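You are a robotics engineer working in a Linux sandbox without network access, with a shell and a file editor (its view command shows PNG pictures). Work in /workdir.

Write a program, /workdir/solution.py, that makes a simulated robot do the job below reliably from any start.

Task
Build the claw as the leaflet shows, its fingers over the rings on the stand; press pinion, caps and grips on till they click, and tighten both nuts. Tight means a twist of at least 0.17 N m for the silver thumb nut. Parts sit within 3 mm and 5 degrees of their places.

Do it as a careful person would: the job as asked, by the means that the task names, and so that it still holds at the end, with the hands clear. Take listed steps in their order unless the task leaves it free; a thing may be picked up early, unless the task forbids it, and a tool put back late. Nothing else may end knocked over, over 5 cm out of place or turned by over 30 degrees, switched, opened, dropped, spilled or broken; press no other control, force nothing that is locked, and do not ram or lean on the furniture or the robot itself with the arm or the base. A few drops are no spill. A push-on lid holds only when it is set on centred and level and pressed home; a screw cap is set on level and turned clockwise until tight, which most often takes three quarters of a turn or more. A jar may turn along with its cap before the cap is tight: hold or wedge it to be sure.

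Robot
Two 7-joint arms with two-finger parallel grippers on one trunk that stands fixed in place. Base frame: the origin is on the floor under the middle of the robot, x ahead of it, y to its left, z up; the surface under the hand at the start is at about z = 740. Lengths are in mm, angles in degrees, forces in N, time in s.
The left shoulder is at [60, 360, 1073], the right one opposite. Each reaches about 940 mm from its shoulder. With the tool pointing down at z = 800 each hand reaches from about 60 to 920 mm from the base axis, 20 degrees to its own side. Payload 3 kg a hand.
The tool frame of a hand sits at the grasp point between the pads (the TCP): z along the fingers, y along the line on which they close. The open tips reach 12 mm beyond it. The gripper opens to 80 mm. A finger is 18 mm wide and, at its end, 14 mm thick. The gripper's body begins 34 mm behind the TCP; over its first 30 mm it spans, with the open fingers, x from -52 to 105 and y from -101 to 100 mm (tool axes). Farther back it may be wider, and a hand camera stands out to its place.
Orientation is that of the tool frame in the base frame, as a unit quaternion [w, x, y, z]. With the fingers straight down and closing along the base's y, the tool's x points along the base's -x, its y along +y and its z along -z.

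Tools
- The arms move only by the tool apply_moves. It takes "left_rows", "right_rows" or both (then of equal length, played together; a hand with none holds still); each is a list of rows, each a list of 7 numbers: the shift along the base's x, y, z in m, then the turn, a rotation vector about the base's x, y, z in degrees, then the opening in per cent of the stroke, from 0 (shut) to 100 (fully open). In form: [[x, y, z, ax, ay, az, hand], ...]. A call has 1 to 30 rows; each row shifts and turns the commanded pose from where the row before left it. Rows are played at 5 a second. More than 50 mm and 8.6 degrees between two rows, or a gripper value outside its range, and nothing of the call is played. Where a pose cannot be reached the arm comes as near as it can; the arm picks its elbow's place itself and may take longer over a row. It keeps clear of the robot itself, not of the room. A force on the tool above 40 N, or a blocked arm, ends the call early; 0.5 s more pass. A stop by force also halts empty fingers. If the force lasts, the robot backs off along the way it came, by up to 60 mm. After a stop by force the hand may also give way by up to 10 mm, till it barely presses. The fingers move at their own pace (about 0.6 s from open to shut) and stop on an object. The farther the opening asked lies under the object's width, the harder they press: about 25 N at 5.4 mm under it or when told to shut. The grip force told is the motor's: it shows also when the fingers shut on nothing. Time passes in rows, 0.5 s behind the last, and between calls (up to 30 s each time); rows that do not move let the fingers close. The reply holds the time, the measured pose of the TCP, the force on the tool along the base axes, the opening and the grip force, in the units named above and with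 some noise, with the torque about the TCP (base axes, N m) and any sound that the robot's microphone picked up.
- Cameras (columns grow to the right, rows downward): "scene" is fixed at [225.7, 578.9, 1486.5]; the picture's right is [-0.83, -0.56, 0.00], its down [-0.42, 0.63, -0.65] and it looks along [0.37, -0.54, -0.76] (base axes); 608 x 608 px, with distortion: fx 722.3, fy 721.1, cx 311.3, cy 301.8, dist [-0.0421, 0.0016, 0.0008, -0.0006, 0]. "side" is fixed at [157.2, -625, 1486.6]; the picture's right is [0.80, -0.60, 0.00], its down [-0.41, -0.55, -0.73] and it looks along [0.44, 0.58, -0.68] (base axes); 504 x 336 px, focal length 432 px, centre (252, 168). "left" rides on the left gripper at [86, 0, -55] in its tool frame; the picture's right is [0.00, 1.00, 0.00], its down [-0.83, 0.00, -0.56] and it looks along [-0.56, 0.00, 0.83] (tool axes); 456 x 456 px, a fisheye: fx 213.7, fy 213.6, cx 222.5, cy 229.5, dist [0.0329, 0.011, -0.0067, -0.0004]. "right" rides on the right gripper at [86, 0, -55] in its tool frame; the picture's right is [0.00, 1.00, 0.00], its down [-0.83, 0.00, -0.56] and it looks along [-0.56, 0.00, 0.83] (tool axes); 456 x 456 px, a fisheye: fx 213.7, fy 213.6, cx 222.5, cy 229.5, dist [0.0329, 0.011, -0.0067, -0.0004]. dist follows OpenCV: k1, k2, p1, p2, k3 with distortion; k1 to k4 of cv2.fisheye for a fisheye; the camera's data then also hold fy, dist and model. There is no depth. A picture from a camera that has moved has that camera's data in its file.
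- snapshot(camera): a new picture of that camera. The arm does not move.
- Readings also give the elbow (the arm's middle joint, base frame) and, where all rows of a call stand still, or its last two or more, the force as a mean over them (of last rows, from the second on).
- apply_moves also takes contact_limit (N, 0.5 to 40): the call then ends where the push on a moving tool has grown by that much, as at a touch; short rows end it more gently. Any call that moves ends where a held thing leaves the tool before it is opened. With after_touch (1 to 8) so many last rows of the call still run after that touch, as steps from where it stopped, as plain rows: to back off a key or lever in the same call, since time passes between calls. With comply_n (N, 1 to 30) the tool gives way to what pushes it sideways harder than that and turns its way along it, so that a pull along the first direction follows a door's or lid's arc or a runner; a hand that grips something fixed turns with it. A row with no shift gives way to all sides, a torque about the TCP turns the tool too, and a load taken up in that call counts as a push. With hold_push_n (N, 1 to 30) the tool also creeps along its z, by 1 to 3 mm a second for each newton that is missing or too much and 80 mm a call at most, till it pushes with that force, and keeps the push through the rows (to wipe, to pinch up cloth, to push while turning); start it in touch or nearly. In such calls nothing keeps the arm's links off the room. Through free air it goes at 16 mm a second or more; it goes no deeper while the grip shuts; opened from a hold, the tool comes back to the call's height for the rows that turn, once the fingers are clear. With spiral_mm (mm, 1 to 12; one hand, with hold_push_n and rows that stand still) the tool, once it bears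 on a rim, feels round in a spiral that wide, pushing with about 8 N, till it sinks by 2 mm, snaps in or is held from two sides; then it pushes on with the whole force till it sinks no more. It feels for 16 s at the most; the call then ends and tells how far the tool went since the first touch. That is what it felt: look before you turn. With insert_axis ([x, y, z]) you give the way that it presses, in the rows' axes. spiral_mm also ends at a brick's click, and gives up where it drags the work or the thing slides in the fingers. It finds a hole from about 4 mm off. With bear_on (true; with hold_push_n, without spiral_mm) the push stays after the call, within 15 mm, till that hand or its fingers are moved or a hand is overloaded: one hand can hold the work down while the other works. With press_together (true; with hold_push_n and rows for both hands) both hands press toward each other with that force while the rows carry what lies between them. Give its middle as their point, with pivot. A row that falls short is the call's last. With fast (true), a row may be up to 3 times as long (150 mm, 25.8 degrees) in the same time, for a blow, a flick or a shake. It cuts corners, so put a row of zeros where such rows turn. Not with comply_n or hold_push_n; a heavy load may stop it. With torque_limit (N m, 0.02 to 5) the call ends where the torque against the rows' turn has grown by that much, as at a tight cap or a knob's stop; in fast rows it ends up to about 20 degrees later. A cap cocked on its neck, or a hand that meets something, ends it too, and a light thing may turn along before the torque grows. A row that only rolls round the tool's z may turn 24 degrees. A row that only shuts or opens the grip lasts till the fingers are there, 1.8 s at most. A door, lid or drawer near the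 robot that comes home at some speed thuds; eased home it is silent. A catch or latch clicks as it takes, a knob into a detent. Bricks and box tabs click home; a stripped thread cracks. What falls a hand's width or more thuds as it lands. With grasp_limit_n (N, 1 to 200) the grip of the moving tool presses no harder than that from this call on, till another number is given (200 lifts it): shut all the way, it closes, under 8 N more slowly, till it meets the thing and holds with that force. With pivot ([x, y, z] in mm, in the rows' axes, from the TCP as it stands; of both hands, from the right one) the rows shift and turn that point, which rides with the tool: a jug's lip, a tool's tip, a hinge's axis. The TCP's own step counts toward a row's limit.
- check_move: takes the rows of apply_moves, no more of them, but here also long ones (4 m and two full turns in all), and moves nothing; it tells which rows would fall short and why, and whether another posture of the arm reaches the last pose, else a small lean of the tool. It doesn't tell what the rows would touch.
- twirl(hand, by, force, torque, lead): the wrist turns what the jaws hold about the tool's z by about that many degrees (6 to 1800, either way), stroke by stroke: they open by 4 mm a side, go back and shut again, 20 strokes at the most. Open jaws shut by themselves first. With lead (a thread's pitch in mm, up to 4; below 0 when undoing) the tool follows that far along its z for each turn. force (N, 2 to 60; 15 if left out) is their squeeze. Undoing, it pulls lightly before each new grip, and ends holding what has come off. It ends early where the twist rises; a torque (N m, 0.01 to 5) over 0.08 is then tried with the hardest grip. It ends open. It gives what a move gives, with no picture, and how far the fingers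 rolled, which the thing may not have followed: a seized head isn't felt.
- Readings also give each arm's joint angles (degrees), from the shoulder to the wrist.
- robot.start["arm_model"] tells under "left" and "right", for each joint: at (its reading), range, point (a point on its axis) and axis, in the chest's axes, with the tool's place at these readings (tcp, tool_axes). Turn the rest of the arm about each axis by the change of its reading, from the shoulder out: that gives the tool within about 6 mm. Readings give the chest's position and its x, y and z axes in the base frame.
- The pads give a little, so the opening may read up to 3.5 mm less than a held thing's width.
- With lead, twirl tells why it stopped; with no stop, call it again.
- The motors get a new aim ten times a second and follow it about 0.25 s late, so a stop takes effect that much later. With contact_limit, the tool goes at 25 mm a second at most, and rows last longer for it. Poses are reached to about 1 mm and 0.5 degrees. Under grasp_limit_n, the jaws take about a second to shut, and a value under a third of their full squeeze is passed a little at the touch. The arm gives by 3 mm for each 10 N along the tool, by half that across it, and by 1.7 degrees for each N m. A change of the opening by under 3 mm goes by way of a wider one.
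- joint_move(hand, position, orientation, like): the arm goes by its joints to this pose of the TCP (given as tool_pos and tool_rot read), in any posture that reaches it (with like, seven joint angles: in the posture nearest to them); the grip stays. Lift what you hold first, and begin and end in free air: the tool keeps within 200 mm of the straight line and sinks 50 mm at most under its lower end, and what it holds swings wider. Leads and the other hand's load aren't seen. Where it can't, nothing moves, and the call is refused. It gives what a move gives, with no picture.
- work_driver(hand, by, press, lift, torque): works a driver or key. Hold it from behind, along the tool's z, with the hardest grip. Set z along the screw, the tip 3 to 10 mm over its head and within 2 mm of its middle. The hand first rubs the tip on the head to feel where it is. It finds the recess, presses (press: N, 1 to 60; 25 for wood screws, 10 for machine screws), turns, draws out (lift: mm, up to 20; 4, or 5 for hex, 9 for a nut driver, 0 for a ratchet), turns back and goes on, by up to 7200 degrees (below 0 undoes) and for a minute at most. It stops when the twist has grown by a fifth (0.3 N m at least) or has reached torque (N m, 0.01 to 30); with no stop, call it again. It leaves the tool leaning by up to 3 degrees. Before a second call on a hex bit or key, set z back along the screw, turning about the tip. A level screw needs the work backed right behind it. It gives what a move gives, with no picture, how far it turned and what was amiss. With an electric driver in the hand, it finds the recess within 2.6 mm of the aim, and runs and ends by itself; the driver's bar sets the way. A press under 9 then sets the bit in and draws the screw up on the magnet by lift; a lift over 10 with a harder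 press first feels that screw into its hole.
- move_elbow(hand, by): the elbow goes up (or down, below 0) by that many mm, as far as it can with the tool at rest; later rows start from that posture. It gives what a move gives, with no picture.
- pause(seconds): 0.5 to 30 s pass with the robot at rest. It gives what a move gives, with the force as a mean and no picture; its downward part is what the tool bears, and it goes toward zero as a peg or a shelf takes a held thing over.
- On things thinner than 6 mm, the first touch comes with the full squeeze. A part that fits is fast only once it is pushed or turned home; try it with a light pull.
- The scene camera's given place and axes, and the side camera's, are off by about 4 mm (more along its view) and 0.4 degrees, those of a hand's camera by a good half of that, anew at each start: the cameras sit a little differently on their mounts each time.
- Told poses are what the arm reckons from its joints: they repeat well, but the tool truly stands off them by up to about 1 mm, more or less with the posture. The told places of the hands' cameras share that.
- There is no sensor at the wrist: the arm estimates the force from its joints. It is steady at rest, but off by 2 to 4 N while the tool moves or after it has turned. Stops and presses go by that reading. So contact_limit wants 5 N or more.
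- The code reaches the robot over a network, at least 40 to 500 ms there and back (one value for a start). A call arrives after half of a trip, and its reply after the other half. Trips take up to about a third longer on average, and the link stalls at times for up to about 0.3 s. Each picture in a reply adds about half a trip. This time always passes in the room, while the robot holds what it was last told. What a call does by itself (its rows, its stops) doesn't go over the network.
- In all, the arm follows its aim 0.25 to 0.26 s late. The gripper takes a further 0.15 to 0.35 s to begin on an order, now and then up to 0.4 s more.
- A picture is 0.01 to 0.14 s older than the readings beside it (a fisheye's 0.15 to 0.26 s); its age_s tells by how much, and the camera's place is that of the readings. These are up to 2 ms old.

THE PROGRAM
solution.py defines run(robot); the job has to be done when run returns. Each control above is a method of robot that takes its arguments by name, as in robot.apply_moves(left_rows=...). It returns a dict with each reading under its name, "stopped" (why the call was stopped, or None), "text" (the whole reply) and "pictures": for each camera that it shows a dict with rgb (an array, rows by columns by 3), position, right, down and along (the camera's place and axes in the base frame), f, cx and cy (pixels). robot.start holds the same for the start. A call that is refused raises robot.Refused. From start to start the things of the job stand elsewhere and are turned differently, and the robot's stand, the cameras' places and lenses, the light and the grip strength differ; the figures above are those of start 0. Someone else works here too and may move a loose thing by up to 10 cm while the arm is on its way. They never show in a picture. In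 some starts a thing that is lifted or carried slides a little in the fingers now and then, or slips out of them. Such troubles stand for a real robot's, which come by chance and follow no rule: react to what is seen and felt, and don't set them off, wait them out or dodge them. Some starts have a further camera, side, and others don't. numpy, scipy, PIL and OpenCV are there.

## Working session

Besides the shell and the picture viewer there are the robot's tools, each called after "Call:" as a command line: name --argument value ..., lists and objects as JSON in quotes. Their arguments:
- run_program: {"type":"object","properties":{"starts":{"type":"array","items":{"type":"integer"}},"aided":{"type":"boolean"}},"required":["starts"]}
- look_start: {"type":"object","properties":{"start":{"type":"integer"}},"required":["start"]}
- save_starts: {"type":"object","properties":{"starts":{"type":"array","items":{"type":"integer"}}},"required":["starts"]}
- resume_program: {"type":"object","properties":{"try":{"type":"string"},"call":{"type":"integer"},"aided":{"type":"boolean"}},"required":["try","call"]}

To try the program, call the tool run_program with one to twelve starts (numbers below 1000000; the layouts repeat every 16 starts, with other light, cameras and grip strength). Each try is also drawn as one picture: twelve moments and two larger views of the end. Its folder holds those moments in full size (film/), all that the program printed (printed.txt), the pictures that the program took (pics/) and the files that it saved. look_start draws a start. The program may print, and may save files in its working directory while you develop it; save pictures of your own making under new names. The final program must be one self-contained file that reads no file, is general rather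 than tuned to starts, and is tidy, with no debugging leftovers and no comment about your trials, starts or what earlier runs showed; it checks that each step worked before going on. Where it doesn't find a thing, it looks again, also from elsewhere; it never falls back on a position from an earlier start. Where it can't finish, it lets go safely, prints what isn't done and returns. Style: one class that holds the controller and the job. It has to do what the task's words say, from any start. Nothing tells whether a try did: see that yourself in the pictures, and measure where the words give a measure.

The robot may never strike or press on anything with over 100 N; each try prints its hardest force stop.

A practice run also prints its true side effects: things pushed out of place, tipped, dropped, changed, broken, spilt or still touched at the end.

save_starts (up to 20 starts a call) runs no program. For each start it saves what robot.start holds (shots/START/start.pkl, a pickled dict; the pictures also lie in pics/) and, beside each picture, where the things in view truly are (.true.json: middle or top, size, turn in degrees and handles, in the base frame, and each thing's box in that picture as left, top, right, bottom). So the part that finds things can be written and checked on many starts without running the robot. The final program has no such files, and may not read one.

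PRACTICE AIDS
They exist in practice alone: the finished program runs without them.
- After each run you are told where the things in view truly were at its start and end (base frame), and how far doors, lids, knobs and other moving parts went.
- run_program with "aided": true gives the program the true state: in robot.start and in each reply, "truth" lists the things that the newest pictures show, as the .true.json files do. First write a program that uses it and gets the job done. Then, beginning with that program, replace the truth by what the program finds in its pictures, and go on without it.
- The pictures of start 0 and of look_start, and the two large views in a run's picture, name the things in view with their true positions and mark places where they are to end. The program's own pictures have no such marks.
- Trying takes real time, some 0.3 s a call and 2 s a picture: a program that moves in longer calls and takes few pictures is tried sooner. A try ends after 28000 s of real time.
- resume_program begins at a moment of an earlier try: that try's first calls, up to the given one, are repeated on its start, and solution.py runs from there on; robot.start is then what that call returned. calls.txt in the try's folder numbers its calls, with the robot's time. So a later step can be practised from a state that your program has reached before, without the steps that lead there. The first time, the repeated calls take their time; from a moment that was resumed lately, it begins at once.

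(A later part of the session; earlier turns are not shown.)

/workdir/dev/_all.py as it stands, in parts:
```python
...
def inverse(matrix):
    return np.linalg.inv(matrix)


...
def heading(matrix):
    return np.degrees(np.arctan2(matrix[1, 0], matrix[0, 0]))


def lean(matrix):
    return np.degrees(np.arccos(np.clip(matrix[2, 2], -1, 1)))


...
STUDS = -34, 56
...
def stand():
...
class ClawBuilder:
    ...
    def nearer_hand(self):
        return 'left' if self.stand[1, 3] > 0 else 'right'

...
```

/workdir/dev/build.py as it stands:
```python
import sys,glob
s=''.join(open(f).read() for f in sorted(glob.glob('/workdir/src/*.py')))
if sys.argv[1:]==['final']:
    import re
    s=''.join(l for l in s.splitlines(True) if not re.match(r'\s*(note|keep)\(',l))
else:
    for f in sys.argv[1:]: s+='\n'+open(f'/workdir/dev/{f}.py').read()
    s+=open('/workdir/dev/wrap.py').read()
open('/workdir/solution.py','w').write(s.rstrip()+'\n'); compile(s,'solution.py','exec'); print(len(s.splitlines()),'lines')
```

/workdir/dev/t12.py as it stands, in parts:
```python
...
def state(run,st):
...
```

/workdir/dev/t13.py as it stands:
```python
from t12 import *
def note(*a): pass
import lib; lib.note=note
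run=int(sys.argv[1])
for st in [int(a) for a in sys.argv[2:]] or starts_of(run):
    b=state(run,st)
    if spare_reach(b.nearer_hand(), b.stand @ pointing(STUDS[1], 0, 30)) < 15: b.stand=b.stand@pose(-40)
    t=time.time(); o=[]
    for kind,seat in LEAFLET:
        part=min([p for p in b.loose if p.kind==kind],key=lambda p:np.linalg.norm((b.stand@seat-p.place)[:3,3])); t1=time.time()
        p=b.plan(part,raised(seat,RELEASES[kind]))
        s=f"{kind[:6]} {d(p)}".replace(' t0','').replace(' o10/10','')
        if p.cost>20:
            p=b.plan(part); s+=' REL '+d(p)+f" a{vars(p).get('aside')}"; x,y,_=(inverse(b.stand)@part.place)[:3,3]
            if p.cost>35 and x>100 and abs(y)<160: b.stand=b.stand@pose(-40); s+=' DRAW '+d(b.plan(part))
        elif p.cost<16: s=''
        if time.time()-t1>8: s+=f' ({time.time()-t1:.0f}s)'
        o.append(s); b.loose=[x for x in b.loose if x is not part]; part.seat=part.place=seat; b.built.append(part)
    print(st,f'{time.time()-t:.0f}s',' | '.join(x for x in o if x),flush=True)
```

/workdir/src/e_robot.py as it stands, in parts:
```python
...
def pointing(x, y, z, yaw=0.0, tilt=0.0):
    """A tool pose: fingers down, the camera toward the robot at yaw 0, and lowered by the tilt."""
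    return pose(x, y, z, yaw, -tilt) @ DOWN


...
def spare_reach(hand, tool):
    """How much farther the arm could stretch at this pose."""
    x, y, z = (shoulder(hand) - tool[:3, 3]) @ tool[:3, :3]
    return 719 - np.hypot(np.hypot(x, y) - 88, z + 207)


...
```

```bash
cd /workdir && cat src/f_job.py | sed -n 400,767p; cat dev/t12.py dev/t30.py
```

```text
    def plan(self, part, seat=None):
        """The best way to carry a part to its seat or, without one, just to take it."""
        period = PERIODS[part.kind] or 15
        goals = {} if seat is None else {turn: self.stand @ seat @ pose(yaw=turn) for turn in range(0, 360, period)}
        there = [self.leaflet] + self.work()
        near = [other for other in self.loose if other is not part and distance(other.place, part.place) < 260]
        around = there + self.trays + solids(near)
        return plan_carry(part, goals, around, there, apply(self.stand, (60, 0, 0)), self.misses)

    def pick(self, plan):
        """Looks at the part from two heights, takes it and lifts it. Each try that fails halves the trust in it."""
        part = plan.part
        sure, part.score = part.score > SURE, part.score / 2
        if plan.cost == np.inf or part.moves > 8:
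            raise Setback(f'the jaws find no good hold on the {part.kind}')
        hand = plan.hand
        note('pick', part.kind, hand, 'cost', plan.cost, 'at', part.place[:3, 3].round(), 'grasp', plan.grasp[:3, 3].round(1), 'tool', coordinates(hand, part.place @ plan.grasp)[3:].round(), 'open', plan.opening - plan.width, getattr(plan, 'release', 0) - plan.width)
        self.unwind(hand)
        self.opening[hand] = plan.opening
        self.misses.append(part.place @ plan.grasp)
        self.travel(hand, raised(part.place @ plan.grasp, LOOKS[0]))
        self.misses.pop()
        self.see_loose(part, hand, 6, sure)
        self.move(hand, raised(part.place @ plan.grasp, LOOKS[1]), step=20)
        self.see_loose(part, hand, 2, sure=True)
        goal = part.place @ plan.grasp
        self.misses.append(goal)
        if self.sink(hand, goal, 5) > 2:
            raise Setback(f'the jaws met something beside the {part.kind}')
        if plan.aside:
            self.jaws(hand, 0, squeeze=6)
        self.jaws(hand, 0)
        x, _, z = (inverse(self.tool(hand)) @ goal)[:3, 3]
        note('  shut', untwist(inverse(self.tool(hand)) @ goal), 'w', self.width(hand))
        if abs(self.width(hand) + 1 - plan.width) > 2.5:
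            raise Setback(f'the jaws did not shut on the {part.kind}')
        self.misses.pop()
        self.loose = [other for other in self.loose if other is not part]
        self.carry, plan.held = plan, pose(x, plan.aside, z) @ inverse(plan.grasp)
        self.move(hand, raised(self.tool(hand), 25), step=10, rest=0)

    def free_spot(self, kind):
        """A spot of bare table within both hands' reach that has room for this part and the hand."""
        relief, side = self.relief(self.loose), HANDS[self.carry.hand]
        for tool in self.misses:
            relief[cells_of(tool[:3, 3])] = DECK
        radius = np.linalg.norm((SHAPES[kind].points - SHAPES[kind].centre)[:, :2], axis=1).max()
        spots = level(np.mgrid[390:601:5, -150:301:5].reshape(2, -1).T * (1, side), TABLE)
        bare, low = (ndimage.distance_transform_edt(relief < TABLE + rise)[cells_of(spots)] for rise in (1, 30))
        away = np.linalg.norm(spots - (470, 20 * side, TABLE), axis=1)
        return spots[np.argmax(np.minimum(bare - radius, 35) + np.minimum(low - radius, 120) / 2 - away / 20)]

    def put_down(self):
        """Lays the carried part on a free spot, from where it can be taken anew."""
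        hand, part, held, width = self.carry.hand, self.carry.part, self.carry.held, self.carry.width
        seat = next(seat for kind, seat in LEAFLET[len(self.built):] if kind == part.kind)
        goal, place = plan_rest(hand, part.kind, held, width, self.free_spot(part.kind), heading(self.stand @ seat))
        self.misses.append(goal)
        self.travel(hand, raised(goal, 40))
        above = self.sink(hand, goal, 5)
        note('put down', (goal @ held)[:3, 3].round(), 'lean', lean(goal @ held), 'above', above)
        if above > 7:
            raise Setback(f'the {part.kind} met something on its way down')
        self.misses.pop()
        self.let_go(hand, width + 10)
        part.place, part.rest, part.moves, part.score = place, place, part.moves + 1, 1.0
        self.loose.append(part)

    def draw_near(self):
        """Draws the stand a little closer by its rear stud, between the trays; parts in its way are moved first."""
        foot = level(SHAPES['stand'].prisms[1].points, -44)
        goal = max((self.stand @ pose(*polar(-DRAW, angle)) for angle in (0, -10, 10, -20, 20)),
                   key=lambda place: min(gap(apply(place, foot), self.trays), 4))
        for part in list(self.loose):
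            if gap(apply(part.place, SHAPES[part.kind].points), [(SHAPES['stand'], goal)]) < 9:
                self.pick(self.plan(part))
                self.put_down()
        hand = self.nearer_hand()
        grasp = pointing(STUDS[0], 0, 28.5 if self.built else 15, -90 * HANDS[hand])
        opening = self.opening[hand] = 32 if self.built else 16
        self.travel(hand, raised(self.stand @ grasp, 35))
        self.see_stand(self.look(hand))
        if self.sink(hand, self.stand @ grasp, 5) > 2:
            raise Setback('the jaws met something beside the stud')
        self.jaws(hand, 0)
        self.drawn = True
        self.move(hand, goal @ grasp, step=4)
        note('drawn', (goal - self.stand)[:3, 3], self.width(hand))
        self.stand = goal
        self.let_go(hand, opening)
        self.see_stand(self.look(hand))

    # ------------------------------------------------------------ fitting

    def side(self, seat):
        """The parts on the same half of the claw as this seat, by their kind's last word."""
        return {part.kind.split()[-1]: part for part in self.built if side_of(part.seat) == side_of(seat)}

    def aim(self, kind, seat):
        """The seat as the play of the parts under and beside it has left it."""
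        side = self.side(seat)
        moved = {name: part.place @ inverse(part.seat) for name, part in side.items()}
        if kind == 'arm' and self.built[-1].kind == 'arm':
            return seat @ pose(yaw=-swing(self.built[-1]) / 2)
        if kind == 'pinion':
            return pose(*apply(moved['servo'], seat[:3, 3]), heading(seat) - 1.8 * swing(side['arm']))
        if kind in ('cap', 'grip'):
            return moved['finger'] @ seat
        if kind in FINGERS:
            due = np.array([apply(side[name].seat, (50, 0, 0)) for name in BARS])
            pins = np.array([apply(side[name].place, (50, 0, 0)) for name in BARS])
            turn = np.degrees(np.cross(unit(due[1] - due[0]), unit(pins[1] - pins[0]))[2])
            return pose(*pins.mean(0), turn) @ pose(*-due.mean(0)) @ seat
        return seat

    def sight(self, seat):
        """Looks at the carried part and its seat; returns the place that it is due in and its place in the tool."""
        carry = self.carry
        view, kind = self.look(carry.hand), carry.part.kind
        held = self.see_held(view)
        others = [(SHAPES[kind], view.tool @ held)]
        self.see_stand(view, others)
        for part in self.built:
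            if part.kind in SUPPORTS.get(kind, ()) and (kind == 'arm' or side_of(part.seat) == side_of(seat)):
                self.see_built(view, part, others)
        place = self.stand @ self.aim(kind, seat) @ pose(yaw=carry.turn)
        if clearance(carry.hand, place @ inverse(held), [self.leaflet] + self.work(), carry.width, 1) < -2:
            raise Setback(f'the {kind} has slid too far in the jaws')
        return place, held

    def insert(self, seat):
        """Lowers the carried part onto its seat; where it bears on something instead, it is tried a little aside."""
        hand, kind = self.carry.hand, self.carry.part.kind
        entry, self.clicked = ENTRIES[kind] - RELEASES[kind], False
        self.travel(hand, raised(self.stand @ seat @ pose(yaw=self.carry.turn) @ inverse(self.carry.held), entry + 20))
        for forth, across, yaw in FEELS:
            place, held = self.sight(seat)
            ahead, aside = unit((place @ inverse(held))[:3, :2].T * (1, 1, 0))
            home = pose(*forth * ahead + across * aside) @ place @ pose(yaw=yaw * TURNS.get(kind, 0)) @ inverse(held)
            self.move(hand, raised(home, entry + 7), step=5)
            self.move(hand, self.steer(hand, home, entry + 1.5), step=3, rest=1)
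            note('  over2', untwist(inverse(place) @ self.tool(hand) @ held))
            above = self.sink(hand, self.steer(hand, home, max(entry - 4, 0)), 2)
            note('  entry', untwist(inverse(place) @ self.tool(hand) @ held), 'above', above)
            if above < 1.5:
                for depth in (2, 3.5, 5, 7) if kind in PRESSED else (2 if kind == 'nut' else 0.3,):
                    if not self.clicked:
                        above = self.sink(hand, self.steer(hand, home, -depth, 0)) - depth
                        note('  down ', untwist(inverse(place) @ self.tool(hand) @ held), self.clicked)
                if self.clicked or above < 2.5:
                    return
            self.move(hand, self.steer(hand, home, entry + 2, 0), raised(home, entry + 20), step=6)
        raise Setback(f'the {kind} does not go onto its place')

    def add(self, kind, seat):
        """Takes a part of this kind and puts it on its seat. One that lies badly is laid down elsewhere first."""
        part = min(self.find(kind), key=lambda part: (part.score < SURE, distance(self.stand @ seat, part.place)))
        release = raised(seat, RELEASES[kind])
        plan = self.plan(part, release)
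        while plan.cost > (1e3 if part.moves else 20) or middle_of(part)[2] > DECK:
            note('relocate', plan.cost)
            plan = self.plan(part)
            x, y, z = apply(inverse(self.stand), middle_of(part))
            behind = x > 100 and abs(y) < 160 and z < -30
            if plan.cost > 35 and behind and not self.drawn and (part.score > SURE or lean(part.place) < 4):
                self.draw_near()
                plan = self.plan(part)
            self.pick(plan)
            self.put_down()
            plan = self.plan(part, release)
        if kind in FINGERS or self.stirred:
            self.line_up()
            plan = self.plan(part, release)
        self.pick(plan)
        self.insert(release)
        self.count_in(seat, self.clicked)
        if kind == 'nut':
            turn = np.clip(wrist_roll(plan.hand, self.tool(plan.hand)) + 150, 0, 90)
            part.rise -= LEAD * turn
            self.roll(plan.hand, -turn, step=8)
        self.let_go(plan.hand, plan.release)

    def count_in(self, seat, clicked=False):
        """Counts the carried part among those on the stand; unless it has clicked, that has yet to be checked."""
        part, hand, self.carry = self.carry.part, self.carry.hand, None
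        part.seat, part.hand, part.rise = seat, hand, RELEASES['nut'] * (part.kind == 'nut')
        part.place = self.aim(part.kind, raised(seat, part.rise))
        part.checked, part.fast = clicked, clicked or part.kind not in PRESSED + ('nut',)
        self.built.append(part)

    def check(self, part):
        """Makes sure that the part last put on is there, from up to four sides; if not, it is sought."""
        seat = self.stand @ part.seat
        close = [self.look(part.hand)] if distance(self.tool(part.hand), seat) < 120 else []
        for view in chain(close, self.overlooks(part.hand)):
            self.see_stand(view)
            part.checked = self.see_seated(view, part)
            if part.checked:
                return
        self.built.pop()
        self.stirred = True
        self.seek(part.kind, part.hand, seat[:3, 3])
        raise Setback(f'the {part.kind} is not in its place')

    def press(self, part):
        """Pushes on a part with the shut jaws till it clicks."""
        part.place = raised(part.place, (part.seat - part.place)[2, 3])
        top = raised(self.stand @ part.place, SHAPES[part.kind].prisms[-1].high)
        hand, tool = plan_reach(top, range(0, 360, 30), [self.leaflet] + self.work(), 0)
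        self.opening[hand], self.clicked = 0, False
        self.travel(hand, raised(tool, 20))
        for depth in (2, 5, 8):
            if not self.clicked:
                self.sink(hand, raised(tool, -depth))
        part.fast = part.checked = self.clicked
        part.hand = hand
        self.let_go(hand)
        if not part.fast:
            raise Setback(f'the {part.kind} does not click')

    def tighten(self, nut):
        """Runs a nut down with a light grip, then twists it with a hard one till it has felt tight three times."""
        hand, axis = nut.hand, self.stand @ nut.seat @ pointing(0, 0, 17.5)
        axis = pointing(*axis[:3, 3], mid_yaw(hand, axis) + STROKE / 2)
        self.opening[hand] = 30
        self.travel(hand, raised(axis, 25))
        nut.checked = False
        if self.sink(hand, self.steer(hand, axis, nut.rise), 5) > 2.5:
            raise Setback('the jaws met something beside the nut')
        while nut.rise > 0.25:
            self.jaws(hand, 0, squeeze=12)
            if abs(self.width(hand) - 24) > 3:
                raise Setback('the jaws did not shut on the nut')
            turn = min((nut.rise - 0.2) / LEAD, STROKE)
            self.roll(hand, -turn, (0, 0, -1.5 * LEAD * turn))
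            nut.rise -= LEAD * turn
            note('  stroke', nut.rise, (inverse(self.stand) @ self.tool(hand))[:3, 3], self.width(hand))
            self.jaws(hand, 30)
            shift = (self.steer(hand, axis, nut.rise, 0.4) - self.tool(hand))[:3, 3]
            self.roll(hand, STROKE / 2 - wrist_roll(hand, self.tool(hand)), shift)
        self.jaws(hand, 0)
        felt = []
        while felt.count(True) < 3 and felt.count(False) < len(TWISTS):
            felt.append(self.roll(hand, -20, step=4.5, torque_limit=TWISTS[felt.count(False)]))
            note('  twist', felt[-1], wrist_roll(hand, self.tool(hand)), self.readings[hand + '_gripper_force'])
        self.jaws(hand, 30)
        self.move(hand, raised(self.tool(hand), 45), step=12)
        self.check(nut)
        nut.rise = max((nut.place - nut.seat)[2, 3], 0)
        nut.fast = felt.count(True) == 3 and nut.rise < 1.2
        if not nut.fast:
            raise Setback('the nut is not tight')

    def straighten(self, part, due):
        """Swings a part of the claw to this angle, by shutting the jaws on it or its pin where that is due."""
        line, height = (0, 25) if part.kind == 'grip' else (35 * side_of(part.seat), 18)
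        pivot = part.seat if part.kind in BARS else part.seat @ pose(yaw=line) @ pose(-50)
        pin = raised(pivot @ pose(yaw=due) @ pose(50), height - pivot[2, 3])
        hand, tool = plan_reach(self.stand @ pin, (0, 180), [self.leaflet] + self.work(part), 18)
        end, beyond = inverse(self.stand) @ tool, swing(part) - np.clip(swing(part), due - 3.5, due + 3.5)
        start = pivot @ pose(yaw=beyond) @ inverse(pivot) @ end
        self.opening[hand] = 28
        self.travel(hand, raised(self.stand @ start, 30))
        self.see_stand(self.look(hand))
        self.move(hand, raised(self.stand @ start, 14), step=6)
        if self.sink(hand, self.steer(hand, self.stand @ start, 0), 4) > 2:
            raise Setback(f'the jaws met something beside the {part.kind}')
        self.jaws(hand, 0, squeeze=6)
        if beyond:
            self.move(hand, self.stand @ end, step=2)
        note('straighten', part.kind, swing(part), due, hand, untwist(inverse(self.stand @ end) @ self.tool(hand)), self.width(hand))
        self.let_go(hand, self.width(hand) + 8)

    def line_up(self):
        """Swings both halves of the claw back to their places; returns how far the worst part stays off."""
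        sides, self.stirred = [self.side(pose(y=y)) for y in (1, -1)], False
        parts = [side.get('cap') or side.get('finger') or side['arm'] for side in sides if 'arm' in side]
        parts += [side['link'] for side in sides if 'link' in side and 'finger' not in side]
        parts += [side['grip'] for side in sides if 'grip' in side]
        for mends_left in range(5, -1, -1):
            unseen = parts
            for view in self.overlooks(self.nearer_hand()):
                self.see_stand(view)
                unseen = [part for part in unseen if not self.see_built(view, part)]
                if not unseen:
                    break
            else:
                raise Setback(f'the {unseen[0].kind} on the stand is not to be seen')
            dues = [(part, swing(self.side(part.seat)['arm']) if part.kind == 'link' else 0) for part in parts]
            note('line up', [(part.kind, round(float(astray(part, due)), 1)) for part, due in dues])
            off = [(part, due) for part, due in dues if astray(part, due) > (1.05 if part.kind == 'link' else 1.5)]
            if not off or not mends_left:
                return max((astray(part, due) for part, due in dues), default=0)
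            self.straighten(*off[0])

    # ------------------------------------------------------------ the course of the job

    def recover(self):
        """Frees the hands after a setback, and looks for a part that one of them has lost."""
        if self.carry:
            hand, kind, self.stirred = self.carry.hand, self.carry.part.kind, True
            due, seat = LEAFLET[len(self.built)]
            self.jaws(hand, 0)
            if self.width(hand) > min(self.carry.width - 3, 6):
                self.unwind(hand)
                self.put_down()
            elif kind == due and distance(self.tool(hand) @ self.carry.held, self.stand @ seat) < 80:
                self.count_in(seat)
            else:
                self.let_go(hand)
                self.seek(kind, hand, self.tool(hand)[:3, 3])
        for hand in HANDS:
            if not self.opening[hand]:
                self.let_go(hand, self.width(hand) + 6)
            elif self.tool(hand)[2, 3] < DECK + 45:
                self.move(hand, raised(self.tool(hand), 45), step=12)
        for hand in HANDS:
            self.unwind(hand)

    def advance(self):
        """Does the next thing that the job needs."""
        last = self.built[-1] if self.built else None
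        if not self.leaflet:
            self.survey()
        elif not (last or self.drawn) and spare_reach(self.nearer_hand(), self.stand @ pointing(STUDS[1], 0, 30)) < 15:
            self.draw_near()
        elif last and not last.checked:
            self.check(last)
        elif last and not last.fast:
            (self.tighten if last.kind == 'nut' else self.press)(last)
        elif len(self.built) < len(LEAFLET):
            note('=====', len(self.built), LEAFLET[len(self.built)][0])
            self.add(*LEAFLET[len(self.built)])
        elif self.line_up() < 2.3:
            self.done = True
        else:
            raise Setback('the fingers do not stay over the rings')

    def build(self):
        """Works through the leaflet, trying each step again after a setback, and ends with both hands clear."""
        setbacks, upset = Counter(), None
        while not self.done and setbacks[len(self.built)] < TRIES:
            try:
                if upset:
                    self.recover()
                    upset = None
                self.advance()
            except Setback as setback:
                note('SETBACK', setback)
                print(f'Setback: {setback}.')
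                setbacks[len(self.built)] += 1
                upset = setback
        if not self.done:
            undone = [part.kind for part in self.built if not part.fast]
            undone += [kind for kind, _ in LEAFLET[len(self.built):]] + ['fingers over the rings']
            print(f'Stopped. Not done: {", ".join(undone)}.')
            with suppress(Setback):
                self.recover()
        for hand in HANDS:
            with suppress(Setback):
                self.park(hand)
        if self.done:
            print('The claw is built.')


def run(robot):
    ClawBuilder(robot).build()
from lib import *
# replay survey of a run -> planner state
def state(run,st):
    import os
    f=f'/tmp/state_{run}_{st}.pkl'
    C=calls(run,st); V=views_of(C); s=[c['thing'] for c in C if c.get('tag')=='setup'][0]
    b=ClawBuilder.__new__(ClawBuilder); vs=[V(n) for n in list(shots(C))[:12]]
    b.stand=s[3]; b.trays=[(SHAPES[k],p) for k,p in zip(('blue tray','dark tray'),s[4])]; b.loose=[]; b.built=[]; b.doubts=[]; b.misses=[]
    if os.path.exists(f): Lf,b.loose=pickle.load(open(f,'rb')); b.leaflet=SHAPES['easel'],Lf
    else:
        b.leaflet=SHAPES['easel'],find_leaflet(vs,b.stand)@pose(roll=90); b.adopt(find_parts(vs,b.relief(),b.missing(),TABLE,True),FAINT); pickle.dump((b.leaflet[1],b.loose),open(f,'wb'))
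    return b
def d(p): return f"{p.cost:.0f}"+(f"{p.hand[0]} t{180-lean(p.grasp):.0f} o{p.opening-p.width:.0f}/{vars(p).get('release',p.width+10)-p.width:.0f}" if p.cost<np.inf else '')
if __name__=='__main__':
    b=state(13,20)
    cap=max([p for p in b.loose if p.kind=='cap'],key=lambda p:p.place[0,3]); print(cap.place[:3,3])
    p0=cap.place.copy()
    for dx,dy in ((0,0),(2,0),(0,2),(3,3),(0,5),(6,0),(-20,0),(-20,8),(-40,10),(-2,-2),(10,-10),(30,-30),(30,-50),(60,-70)):
        cap.place=pose(dx,dy)@p0; t=time.time()
        p=b.plan(cap); q=b.plan(cap,LEAFLET[16][1])
        print(dx,dy,d(p),vars(p).get("aside"),d(q),*( (coordinates(p.hand,cap.place@p.grasp).round(),round(spare_reach(p.hand,cap.place@p.grasp))) if p.cost<np.inf else ()),round(time.time()-t,1))
from t12 import *
for k in RESTS: print(k,[round(lean(r)) for r in RESTS[k]])
b=state(17,78); C=calls(17,78); V=views_of(C)
b.stand=[c['thing'] for c in C if c.get('tag')=='stand'][-1]
cap=min(b.loose,key=lambda p:distance(p.place,pose(826,-63,740)))
b.loose=[cap]; b.built=[SimpleNamespace(kind=k,seat=p,place=p,fast=True) for k,p in LEAFLET[:16]]
t=time.time(); f=fit_overturned(V(483),cap); print(f.share,lean(f.place),f.place[:3,2],time.time()-t)
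cap.place,cap.rest=f.place,f.rest
for i in range(4):
    t=time.time(); p=b.plan(cap,LEAFLET[16][1]); print('fit',d(p))
    if p.cost<1e3: break
    p=b.plan(cap); print(d(p),p.aside,coordinates(p.hand,cap.place@p.grasp),time.time()-t); b.carry=p; t=time.time()
    g,pl=plan_rest(p.hand,'cap',pose(0,p.aside,0)@inverse(p.grasp),p.width,b.free_spot('cap'),0); print(' rest',coordinates(p.hand,g),lean(g@inverse(p.grasp)),lean(pl),pl[:3,3],pl[:3,2],time.time()-t)
    cap.place=cap.rest=pl
for k in ('cap','grip','spacer','nut','pinion','servo','link','arm','left finger'):
  for rest in RESTS[k][1:]:
    cap.kind=k; cap.place=cap.rest=pose(470,0,740,33)@rest; o=[]
    for i in range(4):
        if lean(cap.place)<1: break
        p=b.plan(cap); b.carry=p
        if p.cost==np.inf: o.append('inf'); break
        g,pl=plan_rest(p.hand,k,pose(0,p.aside,0)@inverse(p.grasp),p.width,b.free_spot(k),0); o.append(f'{p.cost:.0f} w{p.width} {lean(g@inverse(p.grasp)):.0f}>{lean(pl):.0f}')
        cap.place=cap.rest=pl
    print(k,round(lean(rest)),o)
```

```bash
cd /workdir/dev && cat > t38.py <<'E'
from t12 import *
def note(*a): pass
import lib; lib.note=note
b=state(21,94)
print('stand',b.stand[:3,3].round(),heading(b.stand), spare_reach(b.nearer_hand(), b.stand @ pointing(STUDS[1], 0, 30)))
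for p in b.loose: print(p.kind,p.place[:3,3].round(),(inverse(b.stand)@p.place)[:3,3].round(),round(lean(p.place)))
E
python t38.py; python t13.py 21 94; grep -n "relocate\|drawn\|pick cap\|SETBACK\|put down" ../runs/021_start94/log.txt
```

```text
stand [628.  90. 788.] -0.09730235144958266 125.08806071035497
cover [ 722. -184.  752.] [  94. -274.  -36.] 0
right finger [682. 259. 744.] [ 53. 168. -44.] 0
servo [455.   4. 740.] [-173.  -87.  -48.] 0
left finger [598. 214. 744.] [-30. 124. -44.] 0
nut [ 583. -153.  744.] [ -45. -243.  -44.] 0
grip [615. -12. 740.] [ -13. -102.  -48.] 0
grip [ 712. -112.  744.] [  84. -202.  -44.] 0
spacer [588. -50. 744.] [ -40. -140.  -44.] 0
nut [ 773. -113.  744.] [ 145. -203.  -44.] 0
arm [497. 315. 740.] [-131.  224.  -48.] 0
arm [531. 389. 740.] [-97. 299. -48.] 0
link [757. 498. 740.] [128. 408. -48.] 0
link [754. 190. 740.] [126. 100. -48.] 0
cap [526. 210. 740.] [-102.  119.  -48.] 0
pinion [ 624. -319.  740.] [  -4. -409.  -48.] 0
cap [825. -63. 740.] [ 198. -153.  -48.] 0
cap [519.  85. 740.] [-110.   -5.  -48.] 0
cap [477. 111. 740.] [-151.   20.  -48.] 0
spacer [822.  66. 740.] [194. -24. -48.] 0
94 61s link 110l t30 o4/10 REL 11l t5 o6/10 a0 | spacer 101l t30 o4/10 REL 63l t12 o10/10 a0 DRAW 11l t25 o10/10 (10s) | cap inf REL inf aNone (33s)
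54:[103 214s] relocate inf
59:[113 246s] put down [402. -28. 740.] lean 0.0 above -0.3
99:[165 336s] relocate inf
100:[165 336s] pick cap left cost 0.58 at [519.  85. 740.] grasp [ 0.   0.  14.5] tool [ -0.  -0. -30.] open 10 -13
104:[174 364s] put down [440.   0. 740.] lean 0.0 above 0.2
106:[181 379s] drawn [-40.37   0.97   0.36] 3.9
112:[193 406s] put down [445. -50. 740.] lean 0.0 above 0.3
240:[411 864s] pick cap left cost 2.04 at [526. 210. 740.] grasp [-0.   0.  14.5] tool [ -0.  -0. -60.] open 10 10
251:[427 892s] pick cap right cost 10.65 at [825. -63. 740.] grasp [-0.   0.  16.4] tool [  3. -15.  12.] open 10 10
253:[431 902s] SETBACK the cap lies otherwise than it seemed
255:[432 905s] pick cap left cost 1.26 at [477. 111. 740.] grasp [ 0.   0.  14.5] tool [ -0.  -0. -36.] open 10 10
266:[449 935s] pick cap left cost 2.36 at [440.   0. 740.] grasp [ 0.   0.  14.5] tool [ -0.  -0. -84.] open 10 10
278:[465 969s] relocate inf
279:[465 969s] pick cap right cost 82.1 at [820. -62. 746.] grasp [-8.7 -0.   7. ] tool [ -1. -15.  -5.] open 10 -13
283:[475 993s] put down [444. -56. 746.] lean 90.0 above 0.4
284:[477 996s] relocate inf
285:[477 996s] pick cap left cost 53.58 at [444. -56. 746.] grasp [-11.9   0.    7. ] tool [ -29.    8. -105.] open 10 -13
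289:[488 1022s] put down [410. -16. 746.] lean 12.5 above 0.45
290:[490 1026s] pick cap left cost 0.93 at [410. -15. 740.] grasp [-0.   0.  14.5] tool [ -0.   0. -93.] open 10 10
292:[492 1030s] SETBACK the cap lies otherwise than it seemed
294:[493 1033s] relocate inf
295:[493 1033s] pick cap left cost 61.7 at [401. -22. 746.] grasp [-9.2 -0.   7. ] tool [ -13.   15. -140.] open 10 -13
299:[502 1052s] put down [409. -17. 746.] lean 22.5 above -0.05
300:[504 1056s] pick cap left cost 0.93 at [410. -15. 740.] grasp [ 0.  -0.  14.5] tool [ -0.   0. -93.] open 10 10
302:[506 1061s] SETBACK the cap lies otherwise than it seemed
304:[507 1064s] relocate inf
305:[507 1064s] pick cap right cost 177.4 at [408. -22. 752.] grasp [ 0.   0.  -6.5] tool [30. -5. 81.] open 10 -13
309:[518 1091s] put down [445. -44. 754.] lean 102.5 above -0.31
310:[520 1095s] relocate inf
311:[520 1095s] pick cap right cost 53.5 at [445. -44. 746.] grasp [-11.9   0.    7. ] tool [30. -0. 90.] open 10 -13
313:[522 1100s] SETBACK the cap lies otherwise than it seemed
315:[523 1102s] relocate inf
316:[523 1102s] pick cap left cost 54.49 at [450. -40. 746.] grasp [-11.9  -0.    7. ] tool [ -2. -30.  -3.] open 10 -13
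319:[529 1114s] SETBACK the cap lies otherwise than it seemed
321:[530 1117s] pick cap left cost 0.94 at [446. -37. 740.] grasp [-0.  -0.  14.5] tool [ -0.   0. -92.] open 10 10
```

```bash
cd /workdir && cp -r src dev/src_v7 && python dev/build.py final && python dev/lint.py; awk 'length>120' solution.py | wc -l; wc solution.py; grep -n "note(\|keep(\|open(\|pickle\|truth" solution.py; python dev/dry.py 3 | tail -2; md5sum solution.py; df -h /workdir | tail -1; free -m
```

```text
1974 lines
unused def run
unused def __init__
0
  1974  12947 102028 solution.py
ed3127b994ee98c3a5809ccd9995f55c  solution.py
/dev/vda        252G   15G   67G  18% /
               total        used        free      shared  buff/cache   available
Mem:            3984         408        3148          13         682        3576
Swap:              0           0           0Traceback (most recent call last):
  File "/workdir/dev/dry.py", line 3, in <module>
    FF=pickle.load(open('ff.pkl','rb')); PP=pickle.load(open('pp.pkl','rb'))
                   ~~~~^^^^^^^^^^^^^^^
FileNotFoundError: [Errno 2] No such file or directory: 'ff.pkl'
```

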